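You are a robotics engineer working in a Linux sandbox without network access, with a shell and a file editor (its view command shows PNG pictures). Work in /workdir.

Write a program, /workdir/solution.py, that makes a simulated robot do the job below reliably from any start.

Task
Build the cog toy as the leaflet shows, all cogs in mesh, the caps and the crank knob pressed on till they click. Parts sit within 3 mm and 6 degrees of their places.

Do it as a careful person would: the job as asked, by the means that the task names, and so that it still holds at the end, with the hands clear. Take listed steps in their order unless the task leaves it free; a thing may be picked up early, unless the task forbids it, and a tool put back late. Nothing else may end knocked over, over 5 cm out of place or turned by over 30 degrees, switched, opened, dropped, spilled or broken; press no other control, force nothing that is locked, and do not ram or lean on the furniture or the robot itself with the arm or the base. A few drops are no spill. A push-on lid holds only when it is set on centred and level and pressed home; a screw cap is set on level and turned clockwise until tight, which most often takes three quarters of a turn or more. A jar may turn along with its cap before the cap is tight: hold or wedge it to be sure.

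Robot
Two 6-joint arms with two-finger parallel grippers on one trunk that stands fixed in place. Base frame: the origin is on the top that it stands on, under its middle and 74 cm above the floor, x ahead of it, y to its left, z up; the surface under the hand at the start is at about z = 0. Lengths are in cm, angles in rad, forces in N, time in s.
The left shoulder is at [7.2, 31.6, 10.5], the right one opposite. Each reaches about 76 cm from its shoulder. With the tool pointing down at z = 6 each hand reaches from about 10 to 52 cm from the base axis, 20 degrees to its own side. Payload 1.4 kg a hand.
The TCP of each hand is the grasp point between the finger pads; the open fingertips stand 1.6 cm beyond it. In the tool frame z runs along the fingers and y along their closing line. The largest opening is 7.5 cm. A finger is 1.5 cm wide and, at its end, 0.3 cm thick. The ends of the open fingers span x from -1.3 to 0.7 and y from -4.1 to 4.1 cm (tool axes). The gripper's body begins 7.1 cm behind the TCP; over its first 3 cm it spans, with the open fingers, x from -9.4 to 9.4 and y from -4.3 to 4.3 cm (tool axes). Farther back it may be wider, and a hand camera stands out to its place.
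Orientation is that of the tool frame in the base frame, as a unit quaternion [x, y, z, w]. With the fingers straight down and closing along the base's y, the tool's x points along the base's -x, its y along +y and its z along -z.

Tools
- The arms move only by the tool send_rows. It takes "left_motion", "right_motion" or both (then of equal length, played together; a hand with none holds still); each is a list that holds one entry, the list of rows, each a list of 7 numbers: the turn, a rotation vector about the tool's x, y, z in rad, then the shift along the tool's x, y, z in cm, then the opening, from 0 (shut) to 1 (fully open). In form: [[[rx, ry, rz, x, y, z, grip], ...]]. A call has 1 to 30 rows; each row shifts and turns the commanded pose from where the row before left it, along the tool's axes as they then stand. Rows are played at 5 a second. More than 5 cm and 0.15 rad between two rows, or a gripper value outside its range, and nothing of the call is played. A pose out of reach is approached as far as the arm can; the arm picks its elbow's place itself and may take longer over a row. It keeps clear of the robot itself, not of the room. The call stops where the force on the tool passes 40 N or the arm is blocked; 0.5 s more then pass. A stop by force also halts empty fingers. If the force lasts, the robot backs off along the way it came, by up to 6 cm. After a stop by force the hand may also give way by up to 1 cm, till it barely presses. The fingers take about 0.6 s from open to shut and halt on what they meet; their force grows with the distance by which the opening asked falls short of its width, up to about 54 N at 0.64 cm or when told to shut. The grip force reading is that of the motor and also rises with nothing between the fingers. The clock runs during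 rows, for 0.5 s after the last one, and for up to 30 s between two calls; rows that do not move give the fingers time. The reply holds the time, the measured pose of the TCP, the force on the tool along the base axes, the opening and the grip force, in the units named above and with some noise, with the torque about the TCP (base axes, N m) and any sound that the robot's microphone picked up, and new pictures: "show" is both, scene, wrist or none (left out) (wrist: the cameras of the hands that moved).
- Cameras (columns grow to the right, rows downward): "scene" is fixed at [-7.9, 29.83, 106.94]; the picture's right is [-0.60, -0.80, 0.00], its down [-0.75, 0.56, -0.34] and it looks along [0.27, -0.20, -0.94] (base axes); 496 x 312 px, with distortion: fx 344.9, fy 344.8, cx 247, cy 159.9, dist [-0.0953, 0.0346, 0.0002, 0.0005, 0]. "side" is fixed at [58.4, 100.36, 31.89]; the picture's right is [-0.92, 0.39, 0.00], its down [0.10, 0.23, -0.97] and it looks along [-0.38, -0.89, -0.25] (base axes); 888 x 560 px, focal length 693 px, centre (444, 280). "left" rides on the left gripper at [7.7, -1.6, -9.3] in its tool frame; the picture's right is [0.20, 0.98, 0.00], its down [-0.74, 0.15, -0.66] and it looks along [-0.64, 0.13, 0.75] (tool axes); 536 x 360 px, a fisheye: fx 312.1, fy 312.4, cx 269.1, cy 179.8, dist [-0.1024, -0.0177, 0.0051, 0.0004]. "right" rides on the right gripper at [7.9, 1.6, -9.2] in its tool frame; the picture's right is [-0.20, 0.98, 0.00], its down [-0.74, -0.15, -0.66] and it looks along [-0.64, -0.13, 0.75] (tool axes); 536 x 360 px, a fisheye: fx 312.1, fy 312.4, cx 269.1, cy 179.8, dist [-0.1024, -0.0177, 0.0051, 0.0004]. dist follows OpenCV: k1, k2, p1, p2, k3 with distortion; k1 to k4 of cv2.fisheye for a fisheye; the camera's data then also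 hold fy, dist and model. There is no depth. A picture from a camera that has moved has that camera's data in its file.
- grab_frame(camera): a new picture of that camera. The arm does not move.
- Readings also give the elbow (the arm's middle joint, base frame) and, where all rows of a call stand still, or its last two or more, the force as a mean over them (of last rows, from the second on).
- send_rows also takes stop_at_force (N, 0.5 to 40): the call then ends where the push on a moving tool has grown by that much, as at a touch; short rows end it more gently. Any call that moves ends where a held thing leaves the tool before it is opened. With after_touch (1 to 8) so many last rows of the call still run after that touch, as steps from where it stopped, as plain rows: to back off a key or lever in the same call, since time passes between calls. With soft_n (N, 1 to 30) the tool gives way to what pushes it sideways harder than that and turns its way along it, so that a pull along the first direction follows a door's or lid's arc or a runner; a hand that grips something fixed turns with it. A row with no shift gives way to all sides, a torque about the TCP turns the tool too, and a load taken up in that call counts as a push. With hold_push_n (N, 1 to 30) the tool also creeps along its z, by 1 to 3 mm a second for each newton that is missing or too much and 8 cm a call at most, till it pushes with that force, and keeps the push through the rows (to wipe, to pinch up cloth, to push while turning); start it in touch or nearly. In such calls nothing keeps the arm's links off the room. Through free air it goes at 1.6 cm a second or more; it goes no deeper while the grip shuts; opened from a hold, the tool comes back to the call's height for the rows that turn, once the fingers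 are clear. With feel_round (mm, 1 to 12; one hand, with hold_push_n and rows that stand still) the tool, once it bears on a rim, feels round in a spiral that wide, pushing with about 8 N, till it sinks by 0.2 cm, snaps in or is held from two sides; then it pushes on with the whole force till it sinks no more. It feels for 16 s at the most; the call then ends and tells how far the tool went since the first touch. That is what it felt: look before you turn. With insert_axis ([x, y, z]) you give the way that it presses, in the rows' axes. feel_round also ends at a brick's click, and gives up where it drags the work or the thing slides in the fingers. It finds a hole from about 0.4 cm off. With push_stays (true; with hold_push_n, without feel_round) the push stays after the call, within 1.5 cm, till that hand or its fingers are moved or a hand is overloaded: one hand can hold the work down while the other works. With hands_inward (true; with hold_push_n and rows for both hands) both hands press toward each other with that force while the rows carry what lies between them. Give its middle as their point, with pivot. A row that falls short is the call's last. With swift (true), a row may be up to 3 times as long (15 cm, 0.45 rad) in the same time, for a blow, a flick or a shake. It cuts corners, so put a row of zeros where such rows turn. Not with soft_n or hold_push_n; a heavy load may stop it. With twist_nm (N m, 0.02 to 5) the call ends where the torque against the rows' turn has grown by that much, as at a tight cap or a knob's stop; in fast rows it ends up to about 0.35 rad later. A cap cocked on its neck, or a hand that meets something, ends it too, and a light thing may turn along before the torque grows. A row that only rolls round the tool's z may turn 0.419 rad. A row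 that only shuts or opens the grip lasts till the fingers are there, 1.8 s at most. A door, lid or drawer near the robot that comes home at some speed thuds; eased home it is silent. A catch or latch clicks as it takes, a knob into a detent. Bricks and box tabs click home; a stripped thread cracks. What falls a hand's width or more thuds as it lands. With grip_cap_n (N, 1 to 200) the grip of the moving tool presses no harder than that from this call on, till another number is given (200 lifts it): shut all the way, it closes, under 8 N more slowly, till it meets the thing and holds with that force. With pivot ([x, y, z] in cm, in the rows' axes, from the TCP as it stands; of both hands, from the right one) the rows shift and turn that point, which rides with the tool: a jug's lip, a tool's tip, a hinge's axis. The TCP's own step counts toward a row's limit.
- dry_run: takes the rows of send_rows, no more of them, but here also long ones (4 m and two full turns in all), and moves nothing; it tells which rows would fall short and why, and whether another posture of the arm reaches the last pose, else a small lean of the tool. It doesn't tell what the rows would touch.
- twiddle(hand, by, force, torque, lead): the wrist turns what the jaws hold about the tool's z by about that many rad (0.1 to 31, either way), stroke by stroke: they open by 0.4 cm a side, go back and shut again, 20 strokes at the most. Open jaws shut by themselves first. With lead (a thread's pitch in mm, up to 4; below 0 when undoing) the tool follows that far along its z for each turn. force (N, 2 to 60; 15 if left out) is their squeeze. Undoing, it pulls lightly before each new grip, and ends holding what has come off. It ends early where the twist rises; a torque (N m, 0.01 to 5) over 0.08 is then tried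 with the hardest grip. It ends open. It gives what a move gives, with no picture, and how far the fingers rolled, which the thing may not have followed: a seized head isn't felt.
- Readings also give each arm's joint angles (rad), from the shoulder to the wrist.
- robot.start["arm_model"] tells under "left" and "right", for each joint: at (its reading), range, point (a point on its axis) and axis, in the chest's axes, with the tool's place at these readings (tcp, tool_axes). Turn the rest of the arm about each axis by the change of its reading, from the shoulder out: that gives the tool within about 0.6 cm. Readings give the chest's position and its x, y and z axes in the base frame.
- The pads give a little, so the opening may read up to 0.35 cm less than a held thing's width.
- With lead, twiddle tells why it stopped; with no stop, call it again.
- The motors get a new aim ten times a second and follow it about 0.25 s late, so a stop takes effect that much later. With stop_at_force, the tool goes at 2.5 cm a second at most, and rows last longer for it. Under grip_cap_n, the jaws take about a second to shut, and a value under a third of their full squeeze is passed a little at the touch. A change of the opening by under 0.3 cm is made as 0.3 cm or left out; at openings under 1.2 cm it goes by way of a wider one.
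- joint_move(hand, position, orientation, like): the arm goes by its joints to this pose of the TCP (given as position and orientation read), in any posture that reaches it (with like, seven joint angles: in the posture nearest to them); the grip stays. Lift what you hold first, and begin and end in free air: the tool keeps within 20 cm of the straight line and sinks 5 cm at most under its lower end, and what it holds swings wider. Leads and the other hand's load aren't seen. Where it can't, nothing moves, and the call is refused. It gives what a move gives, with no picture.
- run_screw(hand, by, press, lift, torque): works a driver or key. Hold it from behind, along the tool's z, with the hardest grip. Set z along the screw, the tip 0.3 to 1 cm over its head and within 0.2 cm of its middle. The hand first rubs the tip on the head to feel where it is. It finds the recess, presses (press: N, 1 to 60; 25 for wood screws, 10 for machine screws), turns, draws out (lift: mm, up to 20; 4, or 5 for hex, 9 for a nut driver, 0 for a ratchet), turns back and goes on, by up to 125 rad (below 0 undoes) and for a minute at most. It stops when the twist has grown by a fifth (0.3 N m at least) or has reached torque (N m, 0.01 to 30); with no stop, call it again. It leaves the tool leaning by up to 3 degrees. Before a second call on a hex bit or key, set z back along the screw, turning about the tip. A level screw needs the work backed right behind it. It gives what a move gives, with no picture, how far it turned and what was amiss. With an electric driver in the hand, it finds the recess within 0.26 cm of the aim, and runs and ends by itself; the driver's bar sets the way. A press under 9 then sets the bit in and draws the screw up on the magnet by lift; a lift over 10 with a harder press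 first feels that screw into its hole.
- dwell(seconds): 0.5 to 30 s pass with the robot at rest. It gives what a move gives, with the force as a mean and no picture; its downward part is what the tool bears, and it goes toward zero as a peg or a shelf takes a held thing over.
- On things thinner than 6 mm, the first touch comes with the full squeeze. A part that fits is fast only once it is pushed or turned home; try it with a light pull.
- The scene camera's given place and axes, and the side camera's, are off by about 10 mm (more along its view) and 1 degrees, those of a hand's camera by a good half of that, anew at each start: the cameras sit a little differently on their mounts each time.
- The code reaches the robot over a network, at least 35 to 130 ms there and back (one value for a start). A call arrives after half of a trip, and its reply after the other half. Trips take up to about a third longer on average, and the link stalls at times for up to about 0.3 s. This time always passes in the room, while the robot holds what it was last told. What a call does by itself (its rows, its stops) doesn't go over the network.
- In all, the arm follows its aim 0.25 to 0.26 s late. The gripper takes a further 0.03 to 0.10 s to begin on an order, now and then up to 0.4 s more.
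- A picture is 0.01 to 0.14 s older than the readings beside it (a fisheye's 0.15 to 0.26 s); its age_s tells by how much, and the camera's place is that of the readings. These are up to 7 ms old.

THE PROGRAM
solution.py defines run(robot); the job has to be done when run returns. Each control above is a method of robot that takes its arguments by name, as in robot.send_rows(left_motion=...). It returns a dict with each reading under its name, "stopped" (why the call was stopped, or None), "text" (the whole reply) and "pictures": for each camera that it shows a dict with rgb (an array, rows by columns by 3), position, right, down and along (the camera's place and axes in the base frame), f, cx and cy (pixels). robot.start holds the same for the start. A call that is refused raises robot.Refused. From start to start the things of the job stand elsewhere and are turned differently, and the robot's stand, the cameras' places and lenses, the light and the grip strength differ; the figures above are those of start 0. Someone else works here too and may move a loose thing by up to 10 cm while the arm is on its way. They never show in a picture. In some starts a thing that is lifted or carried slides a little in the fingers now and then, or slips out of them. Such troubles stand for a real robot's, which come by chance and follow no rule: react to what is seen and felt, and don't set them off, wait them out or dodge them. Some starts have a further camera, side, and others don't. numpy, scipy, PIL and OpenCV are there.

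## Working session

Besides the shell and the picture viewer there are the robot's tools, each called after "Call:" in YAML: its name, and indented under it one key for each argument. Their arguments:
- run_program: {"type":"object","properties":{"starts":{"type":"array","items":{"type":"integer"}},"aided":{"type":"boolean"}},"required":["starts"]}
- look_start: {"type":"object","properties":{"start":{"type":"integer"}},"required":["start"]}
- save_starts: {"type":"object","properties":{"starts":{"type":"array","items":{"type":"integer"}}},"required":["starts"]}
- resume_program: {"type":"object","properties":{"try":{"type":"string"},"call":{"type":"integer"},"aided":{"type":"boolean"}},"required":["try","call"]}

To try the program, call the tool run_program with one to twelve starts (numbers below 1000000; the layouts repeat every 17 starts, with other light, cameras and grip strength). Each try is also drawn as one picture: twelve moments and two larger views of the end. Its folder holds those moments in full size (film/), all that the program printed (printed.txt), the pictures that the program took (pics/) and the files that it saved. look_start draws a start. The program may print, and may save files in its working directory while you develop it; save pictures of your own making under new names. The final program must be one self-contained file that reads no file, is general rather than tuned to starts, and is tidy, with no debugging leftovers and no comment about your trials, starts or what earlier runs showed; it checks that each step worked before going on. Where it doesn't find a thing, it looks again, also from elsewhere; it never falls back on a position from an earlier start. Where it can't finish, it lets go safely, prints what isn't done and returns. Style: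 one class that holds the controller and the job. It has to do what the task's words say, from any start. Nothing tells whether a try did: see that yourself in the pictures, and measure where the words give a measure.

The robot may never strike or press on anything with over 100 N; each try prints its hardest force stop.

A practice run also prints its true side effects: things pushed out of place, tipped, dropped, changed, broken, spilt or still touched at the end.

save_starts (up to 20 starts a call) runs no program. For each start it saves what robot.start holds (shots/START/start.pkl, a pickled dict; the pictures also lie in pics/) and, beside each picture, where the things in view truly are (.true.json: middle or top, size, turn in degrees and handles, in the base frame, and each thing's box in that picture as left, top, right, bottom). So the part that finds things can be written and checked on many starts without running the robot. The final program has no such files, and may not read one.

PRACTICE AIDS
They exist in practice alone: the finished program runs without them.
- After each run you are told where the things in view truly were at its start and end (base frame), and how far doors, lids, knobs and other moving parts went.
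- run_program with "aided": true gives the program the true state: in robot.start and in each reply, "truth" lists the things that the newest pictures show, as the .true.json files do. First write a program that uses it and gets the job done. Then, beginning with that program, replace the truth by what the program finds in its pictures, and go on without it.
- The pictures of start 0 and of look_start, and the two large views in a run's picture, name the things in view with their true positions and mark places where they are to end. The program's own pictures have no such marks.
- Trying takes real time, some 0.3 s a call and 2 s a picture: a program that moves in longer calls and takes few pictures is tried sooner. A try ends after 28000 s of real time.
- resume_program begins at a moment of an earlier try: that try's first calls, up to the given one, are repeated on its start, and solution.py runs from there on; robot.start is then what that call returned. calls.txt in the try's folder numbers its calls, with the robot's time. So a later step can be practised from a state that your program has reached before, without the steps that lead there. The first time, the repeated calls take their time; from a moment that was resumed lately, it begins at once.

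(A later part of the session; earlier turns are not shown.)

```bash
cd /workdir/src; cat b_ctrl.py
```

```text
class CogToy:
    """The controller of both arms and the job. A step that fails raises RuntimeError."""

    def __init__(self, robot):
        self.robot = robot
        self.hands = [self.new_hand(robot.start, name, index)
                      for index, name in enumerate(('left', 'right'))]
        self.stand = np.zeros(6)
        self.errors = np.array([ERROR_MEAN, ERROR_MEAN])
        self.sightings = []
        self.models = {**{kind: model(kind) for kind in KINDS}, 'board': board_model()}
        self.parts = []
        self.last_seen = {}
        self.board = None
        self.leaflet = None
        self.table = None
        self.furniture = self.map_furniture()
        self.reply = None
        self.clicks = 0
        self.take_readings(robot.start)

    # ------------------------------------------------------------ readings and calibration

    @staticmethod
    def new_hand(start, name, index):
        arm, side = start['arm_model'][name], 1 if name == 'right' else -1
        signs = np.array([side, 1, 1, 1, side, side])
        return Record(name=name, index=index, side=side, signs=signs,
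                      foot=np.add(arm['point'][0], start['chest position']) * (1, 1, 0),
                      limits=np.sort((np.array(arm['range'])[JOINTS].T - JOINT_ZERO) * signs, 0),
                      angles=None, play=np.zeros(6), grip=1., chroma=None,
                      mount=None, tips=None, held=None, tried=[])

    def take_readings(self, reply):
        self.reply = reply
        self.clicks += any(sound in str(reply.get('heard')) for sound in ('snap', 'click'))
        for hand in self.hands:
            angles = (np.array(reply[hand.name + '_joint angles'])[JOINTS] - JOINT_ZERO) * hand.signs
            if hand.angles is not None:
                hand.play = (hand.play + (angles - hand.angles) / .003).clip(-1, 1)
            turn = Rotation.from_quat(reply[hand.name + '_orientation']).as_rotvec()
            hand.angles, hand.reading = angles, pose(reply[hand.name + '_position'], turn)
            hand.opening = reply[hand.name + '_opening']
            if hand.held:
                hand.held.pose = self.tool(hand) @ hand.held.in_hand

    def bend(self, index, torques, play):
        """How far the joints truly stand from their readings."""
        errors = self.errors[index]
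        return errors[..., 0, :] + errors[..., 2, :] * torques + errors[..., 3, :] * play

    def true_pose(self, hand, angles, play=0):
        angles = angles + self.bend(hand.index, gravity_torques(angles), play)
        return pose(self.stand[:3], self.stand[3:]) @ forward(hand.foot, angles)

    def tool(self, hand):
        """Where the hand truly is."""
        rest = inv(forward(hand.foot, hand.angles)) @ hand.reading
        return self.true_pose(hand, hand.angles, hand.play) @ rest

    def angles_for(self, hand, tool, play=0, rounds=2):
        """The joint readings at which the hand truly has this pose."""
        true = angles = inverse(hand.foot, inv(pose(self.stand[:3], self.stand[3:])) @ tool)
        for _ in range(rounds):
            angles = true - self.bend(hand.index, gravity_torques(np.nan_to_num(angles)), play)
        return angles

    def camera_of(self, shot, change=np.zeros((3, 6))):
        """Where a hand camera truly was, if need be with stand, joints and mount changed."""
        stand, mount = self.stand + change[0], self.errors[shot.index, 1] + change[2]
        angles = shot.angles + self.bend(shot.index, shot.torques, shot.play) + change[1]
        return (pose(stand[:3], stand[3:]) @ forward(shot.foot, angles) @ shot.mount
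                @ pose(mount[..., :3], mount[..., 3:]))

    def in_hand_pixels(self, hand, points, change=np.zeros(6)):
        mount = self.errors[hand.index, 1] + change
        return project(hand.lens, apply(inv(hand.mount @ pose(mount[:3], mount[3:])), points))

    def note(self, view, found, mark, frame):
        """Keeps a fit, which put a landmark at this pose, for the calibration."""
        covariance = found.covariance + view_noise(view, frame)
        self.sightings.append(Record(
            **vars(view.shot), seen=inv(view.camera) @ frame, offset=found.offset,
            whiten=np.linalg.cholesky(inv(covariance)).T, mark=mark))

    def calibrate(self, rounds, views):
        """Adjusts the arms' errors and the landmarks to all sightings and to the fingertips,
        and then the places of these views."""
        marks = list({id(each.mark): each.mark for each in self.sightings}.values())
        spread = np.r_[STAND_SPREAD, ERROR_SPREAD.ravel(), ERROR_SPREAD.ravel(),
                       np.tile((20, 20, 1), len(marks))]
        for _ in range(rounds):
            normal, gradient = np.diag(spread ** -2.), np.zeros(len(spread))
            gradient[:54] = np.r_[self.stand, (self.errors - ERROR_MEAN).ravel()] / spread[:54] ** 2
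            terms = [self.fingertip_terms(hand) for hand in self.hands if hand.tips is not None]
            for columns, rows, misfit in terms + self.sighting_terms(marks):
                normal[np.ix_(columns, columns)] += rows.T @ rows
                gradient[columns] += rows.T @ misfit
            step = -np.linalg.solve(normal, gradient)
            self.stand = self.stand + step[:6]
            self.errors = self.errors + step[6:54].reshape(2, 4, 6)
            for mark, (x, y, yaw) in zip(marks, step[54:].reshape(-1, 3)):
                mark.pose = moved(mark.pose, np.array([x, y, 0, 0, 0, yaw]))
        for view in views:
            view.camera = self.camera_of(view.shot)

    def fingertip_terms(self, hand):
        tips = finger_corners(FULL_OPENING)[:, 0, 0] + np.outer((1, -1), (0, .06, 0))
        misfit = np.array([(self.in_hand_pixels(hand, tips, change) - hand.tips).ravel() / .7
                           for change in 1e-5 * np.eye(7)[:, 1:]])
        return 12 + 24 * hand.index + np.arange(6), (misfit[1:] - misfit[0]).T / 1e-5, misfit[0]

    def sighting_terms(self, marks):
        if not self.sightings:
            return []
        each = Record(**{key: np.array([getattr(one, key) for one in self.sightings])
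                         for key in vars(self.sightings[0]) if key != 'mark'})
        places = np.array([one.mark.pose for one in self.sightings])
        gaps = np.stack([gap(places, self.camera_of(each, change.reshape(3, 6)) @ each.seen)
                         for change in 1e-5 * np.eye(19)[:, 1:]], -1)
        slopes = each.whiten @ (gaps[..., 1:] - gaps[..., :1]) / 1e-5
        misfit = (each.whiten @ (gaps[..., :1] - each.offset[..., None]))[..., 0]
        joints = slopes[..., 6:12]
        rows = np.concatenate([slopes, joints * each.torques[:, None], joints * each.play[:, None],
                               each.whiten[..., [0, 1, 5]]], -1)
        size = (misfit ** 2).sum(1)
        trust = (1 + size / max(8, 3 * np.median(size))) ** -.5
        first = {id(mark): 54 + 3 * number for number, mark in enumerate(marks)}
        return [(np.r_[:6, 6 + 24 * one.index + np.arange(24), first[id(one.mark)] + np.arange(3)],
                 rows[i] * trust[i], misfit[i] * trust[i]) for i, one in enumerate(self.sightings)]

    # ------------------------------------------------------------ what is in the way

    def map_furniture(self):
        """A map of the heights of the robot's own stand, of the leaflet and of the wall. What
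        lies beyond the table counts as a low step."""
        ground = np.zeros(MAP_SIZE, np.float32)
        if self.table is not None:
            stamp(ground, self.table, .6)
            ground = .6 - ground
        stamp(ground, circle(5.5), 6.8)
        stamp(ground, circle(4.2), 11.5)
        stamp(ground, np.vstack([circle(2.2), circle(2.2) - (18, 0)]), 60)
        for hand in self.hands:
            stamp(ground, circle(4.2) + hand.foot[:2], 14)
            stamp(ground, np.array([(-1, -1), (-1, 1), (1, 1), (1, -1)]) * (3.8, 10.4) + hand.foot[:2], .6)
        if self.leaflet is not None:
            cells = np.dstack(np.indices(MAP_SIZE)[::-1]) * CELL + MAP_CORNER - self.leaflet[:2, 3]
            behind, along = np.moveaxis(cells @ self.leaflet[:2, :2], 2, 0)
            slope = ((behind + .8) / np.tan(LEAFLET.lean)).clip(0, 29)
            ground += np.where(behind > LEAFLET.wall, 80,
                               slope * (np.abs(along) < LEAFLET.width / 2 + 1.5))
        return ground

    def heights(self, without=None):
        """A map of how high all things stand, each a little wider than it is. Of the part that
        is left out, only a crank pin stays."""
        ground = self.furniture.copy()
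        bodies = [(body, part.pose) for part in self.loose_parts() for body in solids(self.models[part.kind])
                  if part is not without or body.at.any()]
        if self.board:
            rim = board_outline() + .3 * np.sign(board_outline())
            stamp(ground, apply(self.board.pose, np.c_[rim, 0 * rim[:, 0]]), BOARD.height)
            bodies += [(body, self.board.pose) for body in self.toy()[1:]]
        for body, frame in bodies:
            stamp(ground, apply(frame, drum(body, .5)), apply(frame, drum(body))[:, 2].max())
        return ground

    def room(self, hand, angles, ground, opening, load=None):
        """The least height to spare under the hand, and under what it carries, at these readings."""
        points = hand_points(opening)
        if load:
            spec = KINDS[load.kind]
            rims = np.array([(x * size, y * size, z) for x, y in circle(spec.radius, 12)
                             for size, z in ((1, 0), (1, spec.height), (.6, 0), (.2, 0))])
            points = np.vstack([points, np.c_[apply(load.in_hand, rims), np.zeros(len(rims))]])
        angles = angles + self.bend(hand.index, gravity_torques(angles), 0)
        stand = pose(self.stand[:3], self.stand[3:])
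        frames = [stand @ frame for frame in joint_frames(hand.foot, angles)]
        spots = apply(frames[-1], points[:, :3]) - points[:, 3:] * UP
        spots = np.concatenate([spots, wrist_points(frames)], -2)
        return (spots[..., 2] - height_at(ground, spots)).min(-1)

    @staticmethod
    def leeway(hand, angles):
        """How far the tightest joint is from its limit."""
        return np.nan_to_num(np.minimum(angles - hand.limits[0], hand.limits[1] - angles).min(-1),
                             nan=-1)

    # ------------------------------------------------------------ moving

    @staticmethod
    def rows(hand, readings, still=0):
        """The rows that take a hand through these poses, as its readings would tell them."""
        poses = np.concatenate([hand.reading[None], np.reshape(readings, (-1, 4, 4))])
        steps = gap(inv(poses[:-1]) @ poses[1:], np.eye(4))
        steps = np.vstack([np.roll(steps, 3, 1), np.zeros((still, 6))])
        return [[*map(float, step), float(hand.grip)] for step in steps]

    def reaches(self, hand, path):
        """Asks the robot whether it would follow these joint angles."""
        rows = self.rows(hand, forward(hand.foot, path[::-(len(path) // 30 + 1)][::-1]))
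        reply = self.robot.dry_run(**{hand.name + '_motion': [rows]})
        if 'short' in reply['text']:  #dbg
            self.log('  dry', len(rows), reply['text'])  #dbg
        return f'{hand.name} hand would fall short' not in reply

    def play_rows(self, hand, readings=(), still=0, **options):
        """Takes the hand through these poses, and tells why it stopped short, if it did."""
        rows = self.rows(hand, readings, still)
        batches = np.array_split(np.arange(len(rows)), -(-len(rows) // 30))
        for batch in batches:
            show = options.get('show', 'none') if batch is batches[-1] else 'none'
            self.take_readings(self.robot.send_rows(
                **{hand.name + '_motion': [[rows[i] for i in batch]], **options, 'show': show}))
            self.log_reply(hand)  #dbg
            stopped = self.reply['stopped'] or next((key for key in self.reply if 'reach' in key), None)
            if hand.held and stopped:
                self.take_readings(self.robot.dwell(seconds=.8))
                self.log_reply(hand)  #dbg
            if hand.held and hand.opening < KINDS[hand.held.kind].width - .9:
                part, hand.held = hand.held, None
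                self.forget(part)
                raise RuntimeError(f'the {part.kind} slipped out of the fingers')
            if stopped:
                return stopped
        return None

    def joint_path(self, hand, stops):
        """Joint angles from where the hand is through these stops, a row apart."""
        path = [hand.angles]
        for stop in stops:
            poses = forward(hand.foot, np.linspace(path[-1], stop, 9))
            steps = gap(poses[1:], poses[:-1])
            rows = 8 * max(norm(steps[:, :3], axis=1).max() / 4, norm(steps[:, 3:], axis=1).max() / .13)
            path += list(np.linspace(path[-1], stop, int(rows) + 2)[1:])
        return np.array(path[1:])

    def stance(self, hand, bearing, reach=20., height=14., tilt=5., roll=0.):
        """A pose told from the arm's foot; bearing and roll in degrees toward the other arm."""
        return (pose(hand.foot) @ about('z', hand.side * bearing * DEG) @ pose((reach, 0, height))
                @ about('y', -tilt * DEG) @ about('z', hand.side * roll * DEG) @ about('y', np.pi))

    def overhead(self, hand, angles, height):
        """Joint angles above these, high enough to cross the table."""
        tool = self.true_pose(hand, angles)
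        rise = max(0., height - tool[2, 3])
        outward = np.array([np.cos(angles[0]), np.sin(angles[0]), 0])
        steps = np.array([(*(-pull * outward[:2]), rise, *(lean * np.cross(outward, UP)))
                          for pull in (0, 2, -2, 4, -4, 7, -7) for lean in np.arange(0, 41, 5) * DEG])
        options = self.angles_for(hand, moved(tool, steps))
        fine = self.leeway(hand, options) > 3 * DEG
        if not fine.any():
            return angles
        return options[fine][body_room(hand.foot, options[fine]).clip(None, 2.5).argmax()]

    def travel(self, hand, goal, tucked=False, below=0., **options):
        """Goes to a pose by the shortest of a few ways that keeps clear of all things, if the
        hand can then go on so far below it."""
        there, lowest = self.angles_for(hand, raised(goal, np.array([0, -below])))
        if self.leeway(hand, there) < 0:
            raise RuntimeError('a pose is out of reach')
        folded = self.angles_for(hand, self.stance(hand, 0))
        ways = [] if tucked else [[there]]
        for height in (TRANSIT, TRANSIT + 3):
            up, down = (self.overhead(hand, angles, height) for angles in (hand.angles, there))
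            tucks = [np.r_[angles[0], folded[1:5], angles[5]] for angles in (up, down)]
            ways += [[up, there], [down, there], [up, down, there],
                     [up, np.r_[down[0], up[1:]], down, there], [up, np.r_[up[0], down[1:]], down, there],
                     [up, tucks[0], there], [up, *tucks, down, there]][5 * tucked:]
        ground, opening = self.heights().clip(2), max(hand.opening, hand.grip * FULL_OPENING)
        enough = min(1.2, *self.room(hand, np.array([hand.angles, there]), ground, opening, hand.held) - .15)
        best = Record(spare=min(enough, 0) - .4, path=None)
        for way in ways:
            path = self.joint_path(hand, way)
            between = np.linspace([hand.angles, *path[:-1]], path, 4)[1:]
            spare = self.room(hand, between, ground, opening, hand.held).min()
            if spare > best.spare + .1 and self.reaches(hand, np.vstack([path, lowest])):
                best = Record(spare=spare, path=path)
            if best.spare >= enough:
                break
        self.log('travel', hand.name, goal[:3, 3], 'way', len(way), 'rows', best.path is not None and len(best.path), round(best.spare, 2), round(enough, 2))  #dbg
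        if best.path is None:
            raise RuntimeError('there is no clear way')
        stopped = self.play_rows(hand, forward(hand.foot, best.path), **options)
        if stopped:
            raise RuntimeError(stopped)

    def glide(self, hand, goal, stride=1., **options):
        """Goes to a pose along a straight line."""
        here = self.tool(hand)
        step = gap(goal, here)
        count = int(max(norm(step[:3]) / stride, norm(step[3:]) / .1)) + 1
        poses = moved(here, np.outer(np.arange(1, count + 1) / count, step))
        angles = self.angles_for(hand, poses, hand.play)
        if self.leeway(hand, angles).min() < -8 * DEG:
            raise RuntimeError('a pose is out of reach')
        angles = angles.clip(hand.limits[0] + .01, hand.limits[1] - .01)
        stopped = self.play_rows(hand, forward(hand.foot, angles), **{'still': 1, **options})
        miss = gap(self.tool(hand), goal)  #dbg
        self.log('  glide', step[:3], 'miss', miss[:3], miss[3:] / DEG, 'F', self.reply[hand.name + '_force'])  #dbg
        if stopped:
            raise RuntimeError(stopped)

    def close_in(self, hand, goal, heights, within):
        """Comes down to a pose by these heights, working off what friction leaves it aside."""
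        for height in heights:
            self.glide(hand, raised(goal, height))
        for _ in range(3):
            miss = gap(self.tool(hand), goal)
            if norm(miss[:2]) < within:
                break
            self.glide(hand, raised(goal, min(miss[2], heights[-1])))

    def sink(self, hand, depth):
        """Lowers the hand gently and tells how far it fell short; then it barely presses."""
        goal = raised(self.tool(hand), -depth)
        self.glide(hand, goal, .3, still=2)
        short = self.tool(hand)[2, 3] - goal[2, 3]
        if short > .55:
            self.glide(hand, raised(self.tool(hand), short - .35))
        return short

    def feel(self, hand):
        """Feels for the hole in a spiral, pushing lightly straight down."""
        down = [float(each) for each in -self.tool(hand)[2, :3]]
        self.play_rows(hand, still=5, hold_push_n=6, feel_round=5, insert_axis=down)

    def press(self, hand):
        """Pushes down ever harder till there is a click, and eases off; tells whether there was."""
        clicks, wound = self.clicks, 0.
        while self.clicks == clicks and wound < 9 and self.reply[hand.name + '_force'][2] < 28:
            goal = raised(self.tool(hand), -1.2 if wound else -2.2)
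            self.glide(hand, goal, .4, still=2)
            wound += max(self.tool(hand)[2, 3] - goal[2, 3], .1)
        self.glide(hand, raised(self.tool(hand), max(wound - .35, 0)))
        return self.clicks > clicks

    def set_grip(self, hand, opening):
        hand.grip = float(np.clip(opening / FULL_OPENING, 0, 1))
        self.play_rows(hand, still=1)

    def park(self, hand):
        goal = self.stance(hand, -45, 19)
        if norm(gap(goal, self.tool(hand))[:3]) > 4:
            self.travel(hand, goal)

    def log(self, *words):  #dbg
        print(self.robot.calls, *words, file=LOG, flush=True)  #dbg

    def log_reply(self, hand):  #dbg
        extra = {k: v for k, v in self.reply.items() if not k.startswith(('left_', 'right_', 'chest', 'right joints', 'left joints', 'stopped in')) and k not in ('text', 'pictures', 'time', 'truth') and v}  #dbg
        if extra:  #dbg
            self.log('  REPLY', extra, 'opening', hand.opening)  #dbg
```

```bash
cd /workdir/src; cat c_1look.py
```

```text
    # ------------------------------------------------------------ pictures

    def snapshot(self, hand):
        """A view from the hand's camera, with the hand at rest."""
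        if hand.name not in (self.reply.get('pictures') or {}):
            self.play_rows(hand, still=1, show='wrist')
        picture = self.reply['pictures'][hand.name]
        axes = np.array([picture['right'], picture['down'], picture['along']], float).T
        camera = pose(picture['position'], Rotation.from_matrix(axes).as_rotvec())
        shot = Record(index=hand.index, foot=hand.foot, angles=hand.angles, play=hand.play,
                      torques=gravity_torques(hand.angles),
                      mount=inv(forward(hand.foot, hand.angles)) @ camera)
        if hand.mount is None:
            hand.mount = inv(hand.reading) @ camera
            hand.lens = {key: picture[key] for key in ('f', 'fy', 'cx', 'cy', 'dist')}
        return Record(hand=hand, shot=shot, lens=hand.lens, opening=hand.opening,
                      rgb=np.float32(picture['rgb']), camera=self.camera_of(shot))

    def develop(self, view):
        """Masks the fingers and the picture's dark corners, and names the colours."""
        hand, (rows, columns) = view.hand, view.rgb.shape[:2]
        y, x = np.indices((rows, columns))
        rim = np.hypot(x - view.lens['cx'], y - view.lens['cy']) > .45 * columns
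        hidden = np.uint8(rim & (view.rgb.max(2) < 20))
        pieces = [np.linspace(*finger[level:level + 2], 4).reshape(-1, 3)
                  for finger in finger_corners(view.opening) for level in range(3)]
        pieces += [np.array([(x, y + dy, z) for x, z in ((.9, -5.6), (-9, -5), (.9, -8))
                             for dy in (0, 1.5)]) for y in np.arange(-6, 5, 1.5)]
        for piece in pieces:
            outline = cv2.convexHull(np.int32(self.in_hand_pixels(hand, piece)))
            cv2.fillConvexPoly(hidden, outline, 1)
        hidden[[0, -1]] = hidden[:, [0, -1]] = 1
        view.clear = cv2.dilate(hidden, np.ones((7, 7), np.uint8)) == 0
        view.labels = classify(view.rgb, view.clear, hand.chroma)
        return view

    def look(self, hand):
        return self.develop(self.snapshot(hand))

    def find_fingertips(self, hand, views):
        """The open fingers are what stays dark while all else goes by."""
        light = np.percentile([view.rgb.mean(2) for view in views], 70, axis=0).astype(np.float32)
        light = cv2.resize(light, None, fx=4, fy=4, interpolation=cv2.INTER_CUBIC)
        tips = []
        for finger in finger_corners(FULL_OPENING):
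            tip, knee = self.in_hand_pixels(hand, finger[:2, :2].mean(1))
            corner = np.int32(4 * (tip - (55, 55))).clip(0)
            window = light[corner[1]:corner[1] + 520, corner[0]:corner[0] + 440]
            dark = np.uint8(window < np.percentile(window, (2, 70)).mean())
            _, pieces, stats, _ = cv2.connectedComponentsWithStats(dark)
            points = np.argwhere(pieces == 1 + stats[1:, cv2.CC_STAT_AREA].argmax())[:, ::-1]
            outward = points @ unit(tip - knee)
            tips.append((points[outward > outward.max() - 4].mean(0) + corner - 1.5) / 4
                        + .5 * unit(tip - knee))
        hand.tips = np.array(tips)

    def find_furniture(self, views):
        """The table is the rectangle round the largest patch of its colour. The leaflet's foot
        is a stretch of paper with table before it and at both ends."""
        def pattern(x, y):
            beside = np.abs(y) - LEAFLET.width / 2
            return ((x > 0) & (x < 2) & (beside < 0), (x < 0) & (x > -2) & (beside < 0),
                    (np.abs(x) < 1.5) & (beside > 0) & (beside < 3))
        table = from_above(views, 0, 'table')
        patches = cv2.morphologyEx(np.uint8(table > .6), cv2.MORPH_OPEN, np.ones((5, 5), np.uint8))
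        outline = max(cv2.findContours(patches, cv2.RETR_EXTERNAL, cv2.CHAIN_APPROX_SIMPLE)[0],
                      key=cv2.contourArea)
        self.table = cv2.boxPoints(cv2.minAreaRect(outline)) * 2 * CELL + MAP_CORNER
        self.log('table', self.table.round().tolist())  #dbg
        layers = [from_above(views, 0, 'white'), table, table / 2]
        score, frame = best_rectangle(layers, pattern, np.arange(-70, 71, 2) * DEG)
        self.log('leaflet', score, frame[:2, 3], heading(frame) / DEG)  #dbg
        if score > 1.6:
            self.leaflet = frame
        self.furniture = self.map_furniture()

    # ------------------------------------------------------------ the board

    def toy(self, without=None):
        """The board's solids with those of the parts on it, in the board's frame."""
        return self.models['board'] + [body for part in self.fitted_parts() if part is not without
                                       for body in placed(self.models[part.kind], part.seat)]

    def carried(self, without=None):
        return [(self.models[hand.held.kind], hand.held.pose) for hand in self.hands
                if hand.held and hand.held is not without]

    def fit_slab(self, view, guess, covariance, widths):
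        """Fits the board's outline to where the table ends."""
        toy, region = self.toy(), ~shows(view, 'table') * (1 - .5 * ~shows(view, 'wood'))
        return fit(view, toy[:1], guess, covariance, widths, (), region,
                   [(toy[1:], guess)] + self.carried())

    def fit_toy(self, view, guess, covariance, widths=(6, 3)):
        """Fits the board with all that is on it, starting from a guess and from its outline."""
        outline = self.fit_slab(view, guess, covariance, widths)
        fits = [fit(view, self.toy(), start, covariance, fine=(6, 4, 2.5, 1.5, 1.2), others=self.carried())
                for start in [guess] + ([outline.pose] if outline else [])]
        return max(filter(None, fits), key=lambda found: found.support, default=None)

    def find_board(self, views):
        """Finds the board anew and calibrates the arms on it, from rough to fine."""
        def pattern(x, y):
            out = np.maximum(np.abs(x) - BOARD.length / 2, np.abs(y) - BOARD.width / 2)
            return out < 0, (out > 0) & (out < 3)
        colours = {'wood'} | {KINDS[part.kind].colour for part in self.fitted_parts()} - {'white', 'black'}
        layers = [from_above(views, 1.5, *colours), from_above(views, 1.5, 'table')]
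        score, frame = best_rectangle(layers, pattern, np.arange(0, 180, 4) * DEG)
        if score < 1.05:
            raise RuntimeError('the board is not in sight')
        board, earlier = Record(pose=frame), self.sightings
        inner = apply(frame, np.c_[board_outline() * .8, np.full(len(board_outline()), BOARD.height)])
        cover = [lookup(shows(view, *colours), pixels_of(view, inner)).mean() for view in views]
        good = [views[i] for i in np.argsort(cover)[::-1] if cover[i] > .12]
        for widths, slack in (((45, 30, 20, 12, 8, 5, 3), 20), ((20, 12, 8, 5, 3), 8)):
            self.sightings = list(earlier)
            for view in good:
                noise = loose(slack / 10, slack / 200) + view_noise(view, board.pose, slack)
                found = self.fit_slab(view, board.pose, noise, widths)
                if found and found.support > .7 and found.count > 30:
                    self.note(view, found, board, found.pose)
                    self.calibrate(2 * (slack > 10), views)
            self.calibrate(4, views)
        turns = [board.pose, board.pose @ about('z', np.pi)]
        fits = [[self.fit_toy(view, guess, view_noise(view, guess, 4)) for view in good] for guess in turns]
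        better = np.argmax([sum(found.support for found in row if found) for row in fits])
        board.pose, self.sightings = turns[better], list(earlier)
        for view, found in zip(good, fits[better]):
            if found and found.support > .5 and found.count > 40:
                self.note(view, found, board, found.pose)
        if len(self.sightings) < len(earlier) + 2:
            raise RuntimeError('the board could not be measured')
        self.calibrate(4, views)
        self.board = board

    def fit_seated(self, view, part, board, lift=0.):
        """Fits a part at its seat on the board, free to turn and to sit somewhat higher."""
        spec = KINDS[part.kind]
        return fit(view, self.models[part.kind], board @ part.seat,
                   loose(.05, .1 * bool(spec.teeth), .03 + lift), (10, 6, 3),
                   region=shows(view, spec.colour), others=[(self.toy(part), board)] + self.carried())

    def locate_board(self, view):
        """Where this view has the board, after reading how its cogs are turned. None if it is
        not where it was."""
        guess = self.board.pose
        noise = loose(.15, .01) + view_noise(view, guess, 2)
        found = self.fit_toy(view, guess, noise, (12, 6, 3))
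        if not found:
            return None
        cogs = [part for part in self.fitted_parts() if KINDS[part.kind].teeth]
        for part in cogs:
            cog = self.fit_seated(view, part, found.pose)
            if cog and cog.support > .6 and cog.count > 40:
                turn = heading(inv(found.pose @ part.seat) @ cog.pose)
                self.log('   ', part.kind, 'turned', round(turn / DEG, 1), round(cog.support, 2), cog.count)  #dbg
                part.seat = part.seat @ about('z', turn) @ self.best_twin(view, part, cog.pose)
        if cogs:
            found = fit(view, self.toy(), found.pose, noise, others=self.carried()) or found
        self.log('  board', round(found.support, 2), found.count, gap(found.pose, guess), np.sqrt(np.diag(found.spread))[:3])  #dbg
        if found.support < .55:
            return None
        if norm(gap(found.pose, guess) * (1, 1, 0, 0, 0, 12)) > .7:
            self.board = Record(pose=pose(found.pose[:3, 3] * (1, 1, 0), heading(found.pose) * UP))
        self.note(view, found, self.board, found.pose)
        seen = inv(view.camera) @ found.pose
        self.calibrate(1, [view])
        return view.camera @ seen

    # ------------------------------------------------------------ the loose parts

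    def fitted_parts(self):
        return [part for part in self.parts if part.seat is not None]

    def loose_parts(self):
        return [part for part in self.parts if part.seat is None
                and all(part is not hand.held for hand in self.hands)]

    def forget(self, part):
        self.parts = [other for other in self.parts if other is not part]
        self.last_seen[part.kind] = middle_of(part.kind, part.pose) * (1, 1, 0)

    def fit_part(self, view, kind, guess, odd, shift=.6):
        """Fits a part that rests flat or, if it is odd, anyhow above the table."""
        turn = .15 * bool(KINDS[kind].teeth) if abs(guess[2, 2]) > .9 else .4
        noise = loose(shift, turn, .7 * odd, .25 * odd) + view_noise(view, guess, 1.5)
        scale = view.lens['f'] / norm(gap(guess, view.camera)[:3])
        coarse = [width for width in (14, 10, 7) if width < .8 * scale] + [5, 3]
        found = fit(view, self.models[kind], guess, noise, coarse, region=shows(view, KINDS[kind].colour),
                    others=[(self.toy(), self.board.pose)] + self.carried())
        if not found or odd and lowest_of(kind, found.pose) < -.4:
            return None
        found.odd = odd
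        return found

    def blobs(self, view, kind, anywhere):
        """The rays toward patches of a part's colour and size; unless it may be anywhere, only
        toward those that have the bare table round them."""
        spec, eye = KINDS[kind], view.camera[:3, 3]
        patch = cv2.morphologyEx(np.uint8(shows(view, spec.colour)), cv2.MORPH_OPEN,
                                 cv2.getStructuringElement(cv2.MORPH_CROSS, (3, 3)))
        taken = [middle_of(kind, self.board.pose @ part.seat) for part in self.fitted_parts()
                 if part.kind == kind]
        taken += [middle_of(kind, hand.held.pose) for hand in self.hands
                  if hand.held and hand.held.kind == kind]
        for outline in cv2.findContours(patch, cv2.RETR_EXTERNAL, cv2.CHAIN_APPROX_NONE)[0]:
            hull = cv2.convexHull(outline)
            size = cv2.moments(hull)
            if size['m00'] < 25:
                continue
            centre = np.array([size['m10'], size['m01']]) / size['m00']
            rays = unproject(view.lens, hull[:, 0]) @ view.camera[:3, :3].T
            if rays[:, 2].max() > -.25:
                continue
            ray = unit(np.r_[cv2.minEnclosingCircle(np.float32(-100 * rays[:, :2] / rays[:, 2:]))[0], -100])
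            if any(norm(np.cross(spot - eye, ray)) < spec.radius for spot in taken):
                continue
            spot = eye + ray * (.8 - eye[2]) / ray[2]
            thick = DISC if spec.teeth else min(spec.height, 2.5)
            area = size['m00'] * (norm(spot - eye) / view.lens['f']) ** 2
            expected = np.pi * spec.radius ** 2 * -ray[2] + 2 * spec.radius * thick * norm(ray[:2])
            filled = shows(view, spec.colour)[cv2.fillConvexPoly(0 * patch, hull, 1) > 0].mean()
            around = outline[:, 0] + 5 * unit(outline[:, 0] - centre)
            alone = (lookup(view.clear, around).mean() > .85
                     and lookup(shows(view, 'table'), around).mean() > .6)
            if (.35 < area / expected < 2.6 and filled > (.8 if kind == 'knob' else .45)
                    and height_at(self.furniture, spot) < .5 and (alone or anywhere)):
                yield ray

    def identify(self, view, kind, ray, anywhere):
        """How a part rests along this ray: the best fit of the ways it could, the likelier first."""
        spec, eye = KINDS[kind], view.camera[:3, 3]
        flat, lying = [(0, 0)], [(yaw, np.pi / 2) for yaw in np.arange(8) * np.pi / 4]
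        usual, other = (lying, flat) if kind == 'knob' else (flat, [] if spec.teeth else lying)
        rounds = [(usual, 0, False, 0)]
        if anywhere:
            spots = eye + np.outer((np.arange(.5, 8, .5) - eye[2]) / ray[2], ray)
            tops = height_at(self.heights(), spots)
            levels = np.unique(tops[(tops > 1) & (spots[:, 2] > tops) & (spots[:, 2] < tops + 2)])
            leaning = [(yaw, lean) for yaw in np.arange(6) * np.pi / 3 for lean in (.4, .8)]
            rounds += [(other, 0, False, .02)] + [(usual + other, level, False, .05) for level in levels]
            rounds += [(usual + other + leaning * bool(spec.teeth), level, True, .15)
                       for level in (0, *levels)]
        best = Record(score=0, support=0)
        for ways, level, odd, doubt in rounds:
            if best.score > .85 - doubt:
                break
            for yaw, lean in ways:
                for phase in np.arange(3) * 2 * np.pi / 3 / spec.teeth if spec.teeth else [0]:
                    guess = resting(kind, level * UP, yaw, lean) @ about('z', phase)
                    middle = apply(guess, drum(self.models[kind][0])).mean(0)
                    spot = eye + ray * (middle[2] - eye[2]) / ray[2] - middle
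                    found = self.fit_part(view, kind, pose(spot * (1, 1, 0)) @ guess, odd)
                    if found and found.share > (.4 if anywhere else .7):
                        found.score = found.support - doubt
                        best = max(best, found, key=lambda each: each.score)
        return best if best.support > .68 else None

    def votes(self, view, part, frames):
        """What a view says for each of a part's look-alike poses: where the red cog has its pin,
        how the yellow one's pinion is turned, at which end a cap or the knob is hollow."""
        kind, spec = part.kind, KINDS[part.kind]
        toward = apply(inv(frames[0]), view.camera[None, :3, 3])[0] - spec.height / 2 * UP
        if kind == 'red cog':
            pins = apply(frames, np.c_[circle(.12, 5) + (PIN.offset, 0), np.full(5, DISC + .5)])
            pixels = pixels_of(view, pins)
            pale = -lookup(tones(view.rgb)[..., 0], pixels).mean(1)
            things = [(self.toy(part), self.board.pose)] + self.carried(part)
            clear = (lookup(view.clear, pixels) & in_sight(
                pins.reshape(-1, 3), view.camera[:3, 3], things).reshape(-1, 5)).all(1)
            if clear.sum() < 6 or unit(toward)[2] < .5:
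                return 0
            return clear * (4 * (pale - np.median(pale[clear])) - .8).clip(-.3, 1) * (15 / norm(toward)) ** 2
        if kind == 'yellow cog':
            fits = [fit(view, self.models[kind][1:2], frame, loose(.01, .005), fine=(1.5,))
                    for frame in frames[:7]]
            return np.tile([found.support if found else 0 for found in fits], 2)
        if kind not in PRESSED:
            return np.zeros(len(frames)) if spec.teeth else frames[:, 2, 2]
        end, facing = spec.height * (toward[2] > 0), abs(unit(toward)[2]) - .25
        rings = [pixels_of(view, apply(frames[0], np.c_[circle(radius, 12), np.full(12, end)]))
                 for radius in (.12, .68)]
        if facing < 0 or not lookup(view.clear, rings[0]).all():
            return 0
        centre, rim = (np.median(lookup(view.rgb[..., 0], ring)) for ring in rings)
        hollow = np.clip((.78 - centre / (rim + 1)) * 5, -1, 1) * facing * 10 / norm(toward)
        return hollow * np.array((-1, 1) if end else (1, -1))

    def best_twin(self, view, part, frame):
        """The turn from a part's pose to the look-alike that has most votes after this view."""
        part.votes = part.votes + self.votes(view, part, frame @ twins(part.kind))
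        best = part.votes.argmax()
        part.votes = np.roll(part.votes, -best)
        return twins(part.kind)[best]

    def take_sighting(self, view, part, found):
        frame = nearest_twin(part.kind, found.pose, part.pose)
        part.pose, part.odd = frame @ self.best_twin(view, part, frame), found.odd
        part.looks += found.support
        if part.mark and found.pose[2, 2] > .99:
            self.note(view, found, part.mark, nearest_twin(part.kind, found.pose, part.mark.pose))

    def register(self, view, lost=None):
        """Updates the list of loose parts from a view; one kind may be looked for anywhere."""
        for part in self.loose_parts():
            middle = middle_of(part.kind, part.pose)
            pixels = pixels_of(view, middle + np.c_[circle(.5, 8), np.zeros(8)])
            if lookup(shows(view, 'table'), pixels).all() and norm(middle - view.camera[:3, 3]) < 35:
                self.log('  gone', part.kind, middle)  #dbg
                self.forget(part)
        for kind in KINDS:
            if not needed(kind, len(self.fitted_parts())):
                continue
            for ray in self.blobs(view, kind, kind == lost):
                found = self.identify(view, kind, ray, kind == lost)
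                if found:
                    part = self.part_at(kind, found)
                    part.mark = None if kind == lost else part.mark
                    self.take_sighting(view, part, found)

    def drop_doubles(self):
        """Of two loose parts at one place, the less often seen is a mistake."""
        kept = []
        for part in sorted(self.loose_parts(), key=lambda part: -part.looks):
            if any(norm(middle_of(part.kind, part.pose) - middle_of(other.kind, other.pose))
                   < max(1.5, KINDS[other.kind].radius, KINDS[part.kind].radius) for other in kept):
                self.log('  double', part.kind, part.pose[:3, 3], part.looks)  #dbg
                self.parts = [other for other in self.parts if other is not part]
            else:
                kept.append(part)

    def part_at(self, kind, found):
        """The loose part that a fit is of: a known one, or a new one."""
        middle = middle_of(kind, found.pose)
        for part in self.loose_parts():
            if part.kind == kind and norm(middle_of(kind, part.pose) - middle) < 1.9:
                return part
        level = pose(middle * (1, 1, 0), heading(found.pose) * UP)
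        part = Record(kind=kind, pose=found.pose, odd=found.odd, looks=0., votes=np.zeros(len(twins(kind))),
                      mark=Record(pose=level), seat=None, in_hand=None, gripped=None, balked=False)
        self.parts.append(part)
        self.log('  new', kind, middle, posture(found.pose), round(found.support, 2), found.odd)  #dbg
        return part

    def sweep(self, hand):
        """Views that show the hand's half of the table."""
        views, hand.grip = [], 1.
        for stance in SURVEY:
            try:
                self.travel(hand, self.stance(hand, *stance), not views, still=2, show='wrist')
                views.append(self.snapshot(hand))
            except RuntimeError:
                continue
        self.park(hand)
        return views

    def survey(self):
        """Looks over the whole table with both hands, calibrates and lists the things."""
        views, self.parts, self.sightings, self.board = [], [], [], None
        for hand in self.hands:
            own = self.sweep(hand)
            self.find_fingertips(hand, own)
            hand.chroma = table_chroma(own)
            views += own
        self.calibrate(3, views)
        for view in views:
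            self.develop(view)
        self.find_board(views)
        self.find_furniture(views)
        for view in views:
            self.register(view)
        self.calibrate(3, views)
        for part in self.parts:
            if part.pose[2, 2] > .99:
                part.pose = nearest_twin(part.kind, part.mark.pose, part.pose)
        self.drop_doubles()
        self.log('survey', [(p.kind, posture(p.pose), middle_of(p.kind, p.pose)[:2].round(1).tolist(), round(float(p.looks), 1)) for p in self.parts])  #dbg
        return views  #dbg

    def get_bearings(self):
        """Surveys the table, and once more if the views disagree, as when a thing moved meanwhile."""
        try:
            self.survey()
            if sum(max(0, self.count_loose(kind) - needed(kind)) for kind in KINDS) < 2:
                return
        except RuntimeError as trouble:
            print(f'Looking again, because {trouble}.')
        self.survey()

    def views_of(self, spot, count):
        """Views of a spot from several sides, taken as they are asked for."""
        yaw, tilt, back = (each.ravel() for each in np.meshgrid(
            np.arange(12) * np.pi / 6, np.array([0, 15, 30, 45]) * DEG, (10, 14, 19)))
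        tools = pose(spot) @ about('z', yaw) @ about('y', np.pi - tilt) @ pose(np.outer(back, (.35, 0, -1)))
        hands = [hand for hand in self.hands if hand.held] or self.hands
        costs = np.array([self.effort(hand, tools, -1.5, self.heights(), FULL_OPENING, hand.held)
                          for hand in hands]) + (tilt / (25 * DEG)) ** 2 + np.abs(back - 14) / 8
        for _ in range(count):
            which, best = np.unravel_index(costs.argmin(), costs.shape)
            if not np.isfinite(costs.min()):
                return
            costs += 6 * (np.abs(wrap(yaw - yaw[best])) < 1.2)
            costs[1 - which:2 - which] += 1
            hand = hands[which]
            hand.grip = 0. if hand.held else 1.
            self.park(self.hands[1 - hand.index])
            try:
                self.travel(hand, tools[best], still=3, show='wrist')
            except RuntimeError:
                continue
            yield self.look(hand)
```

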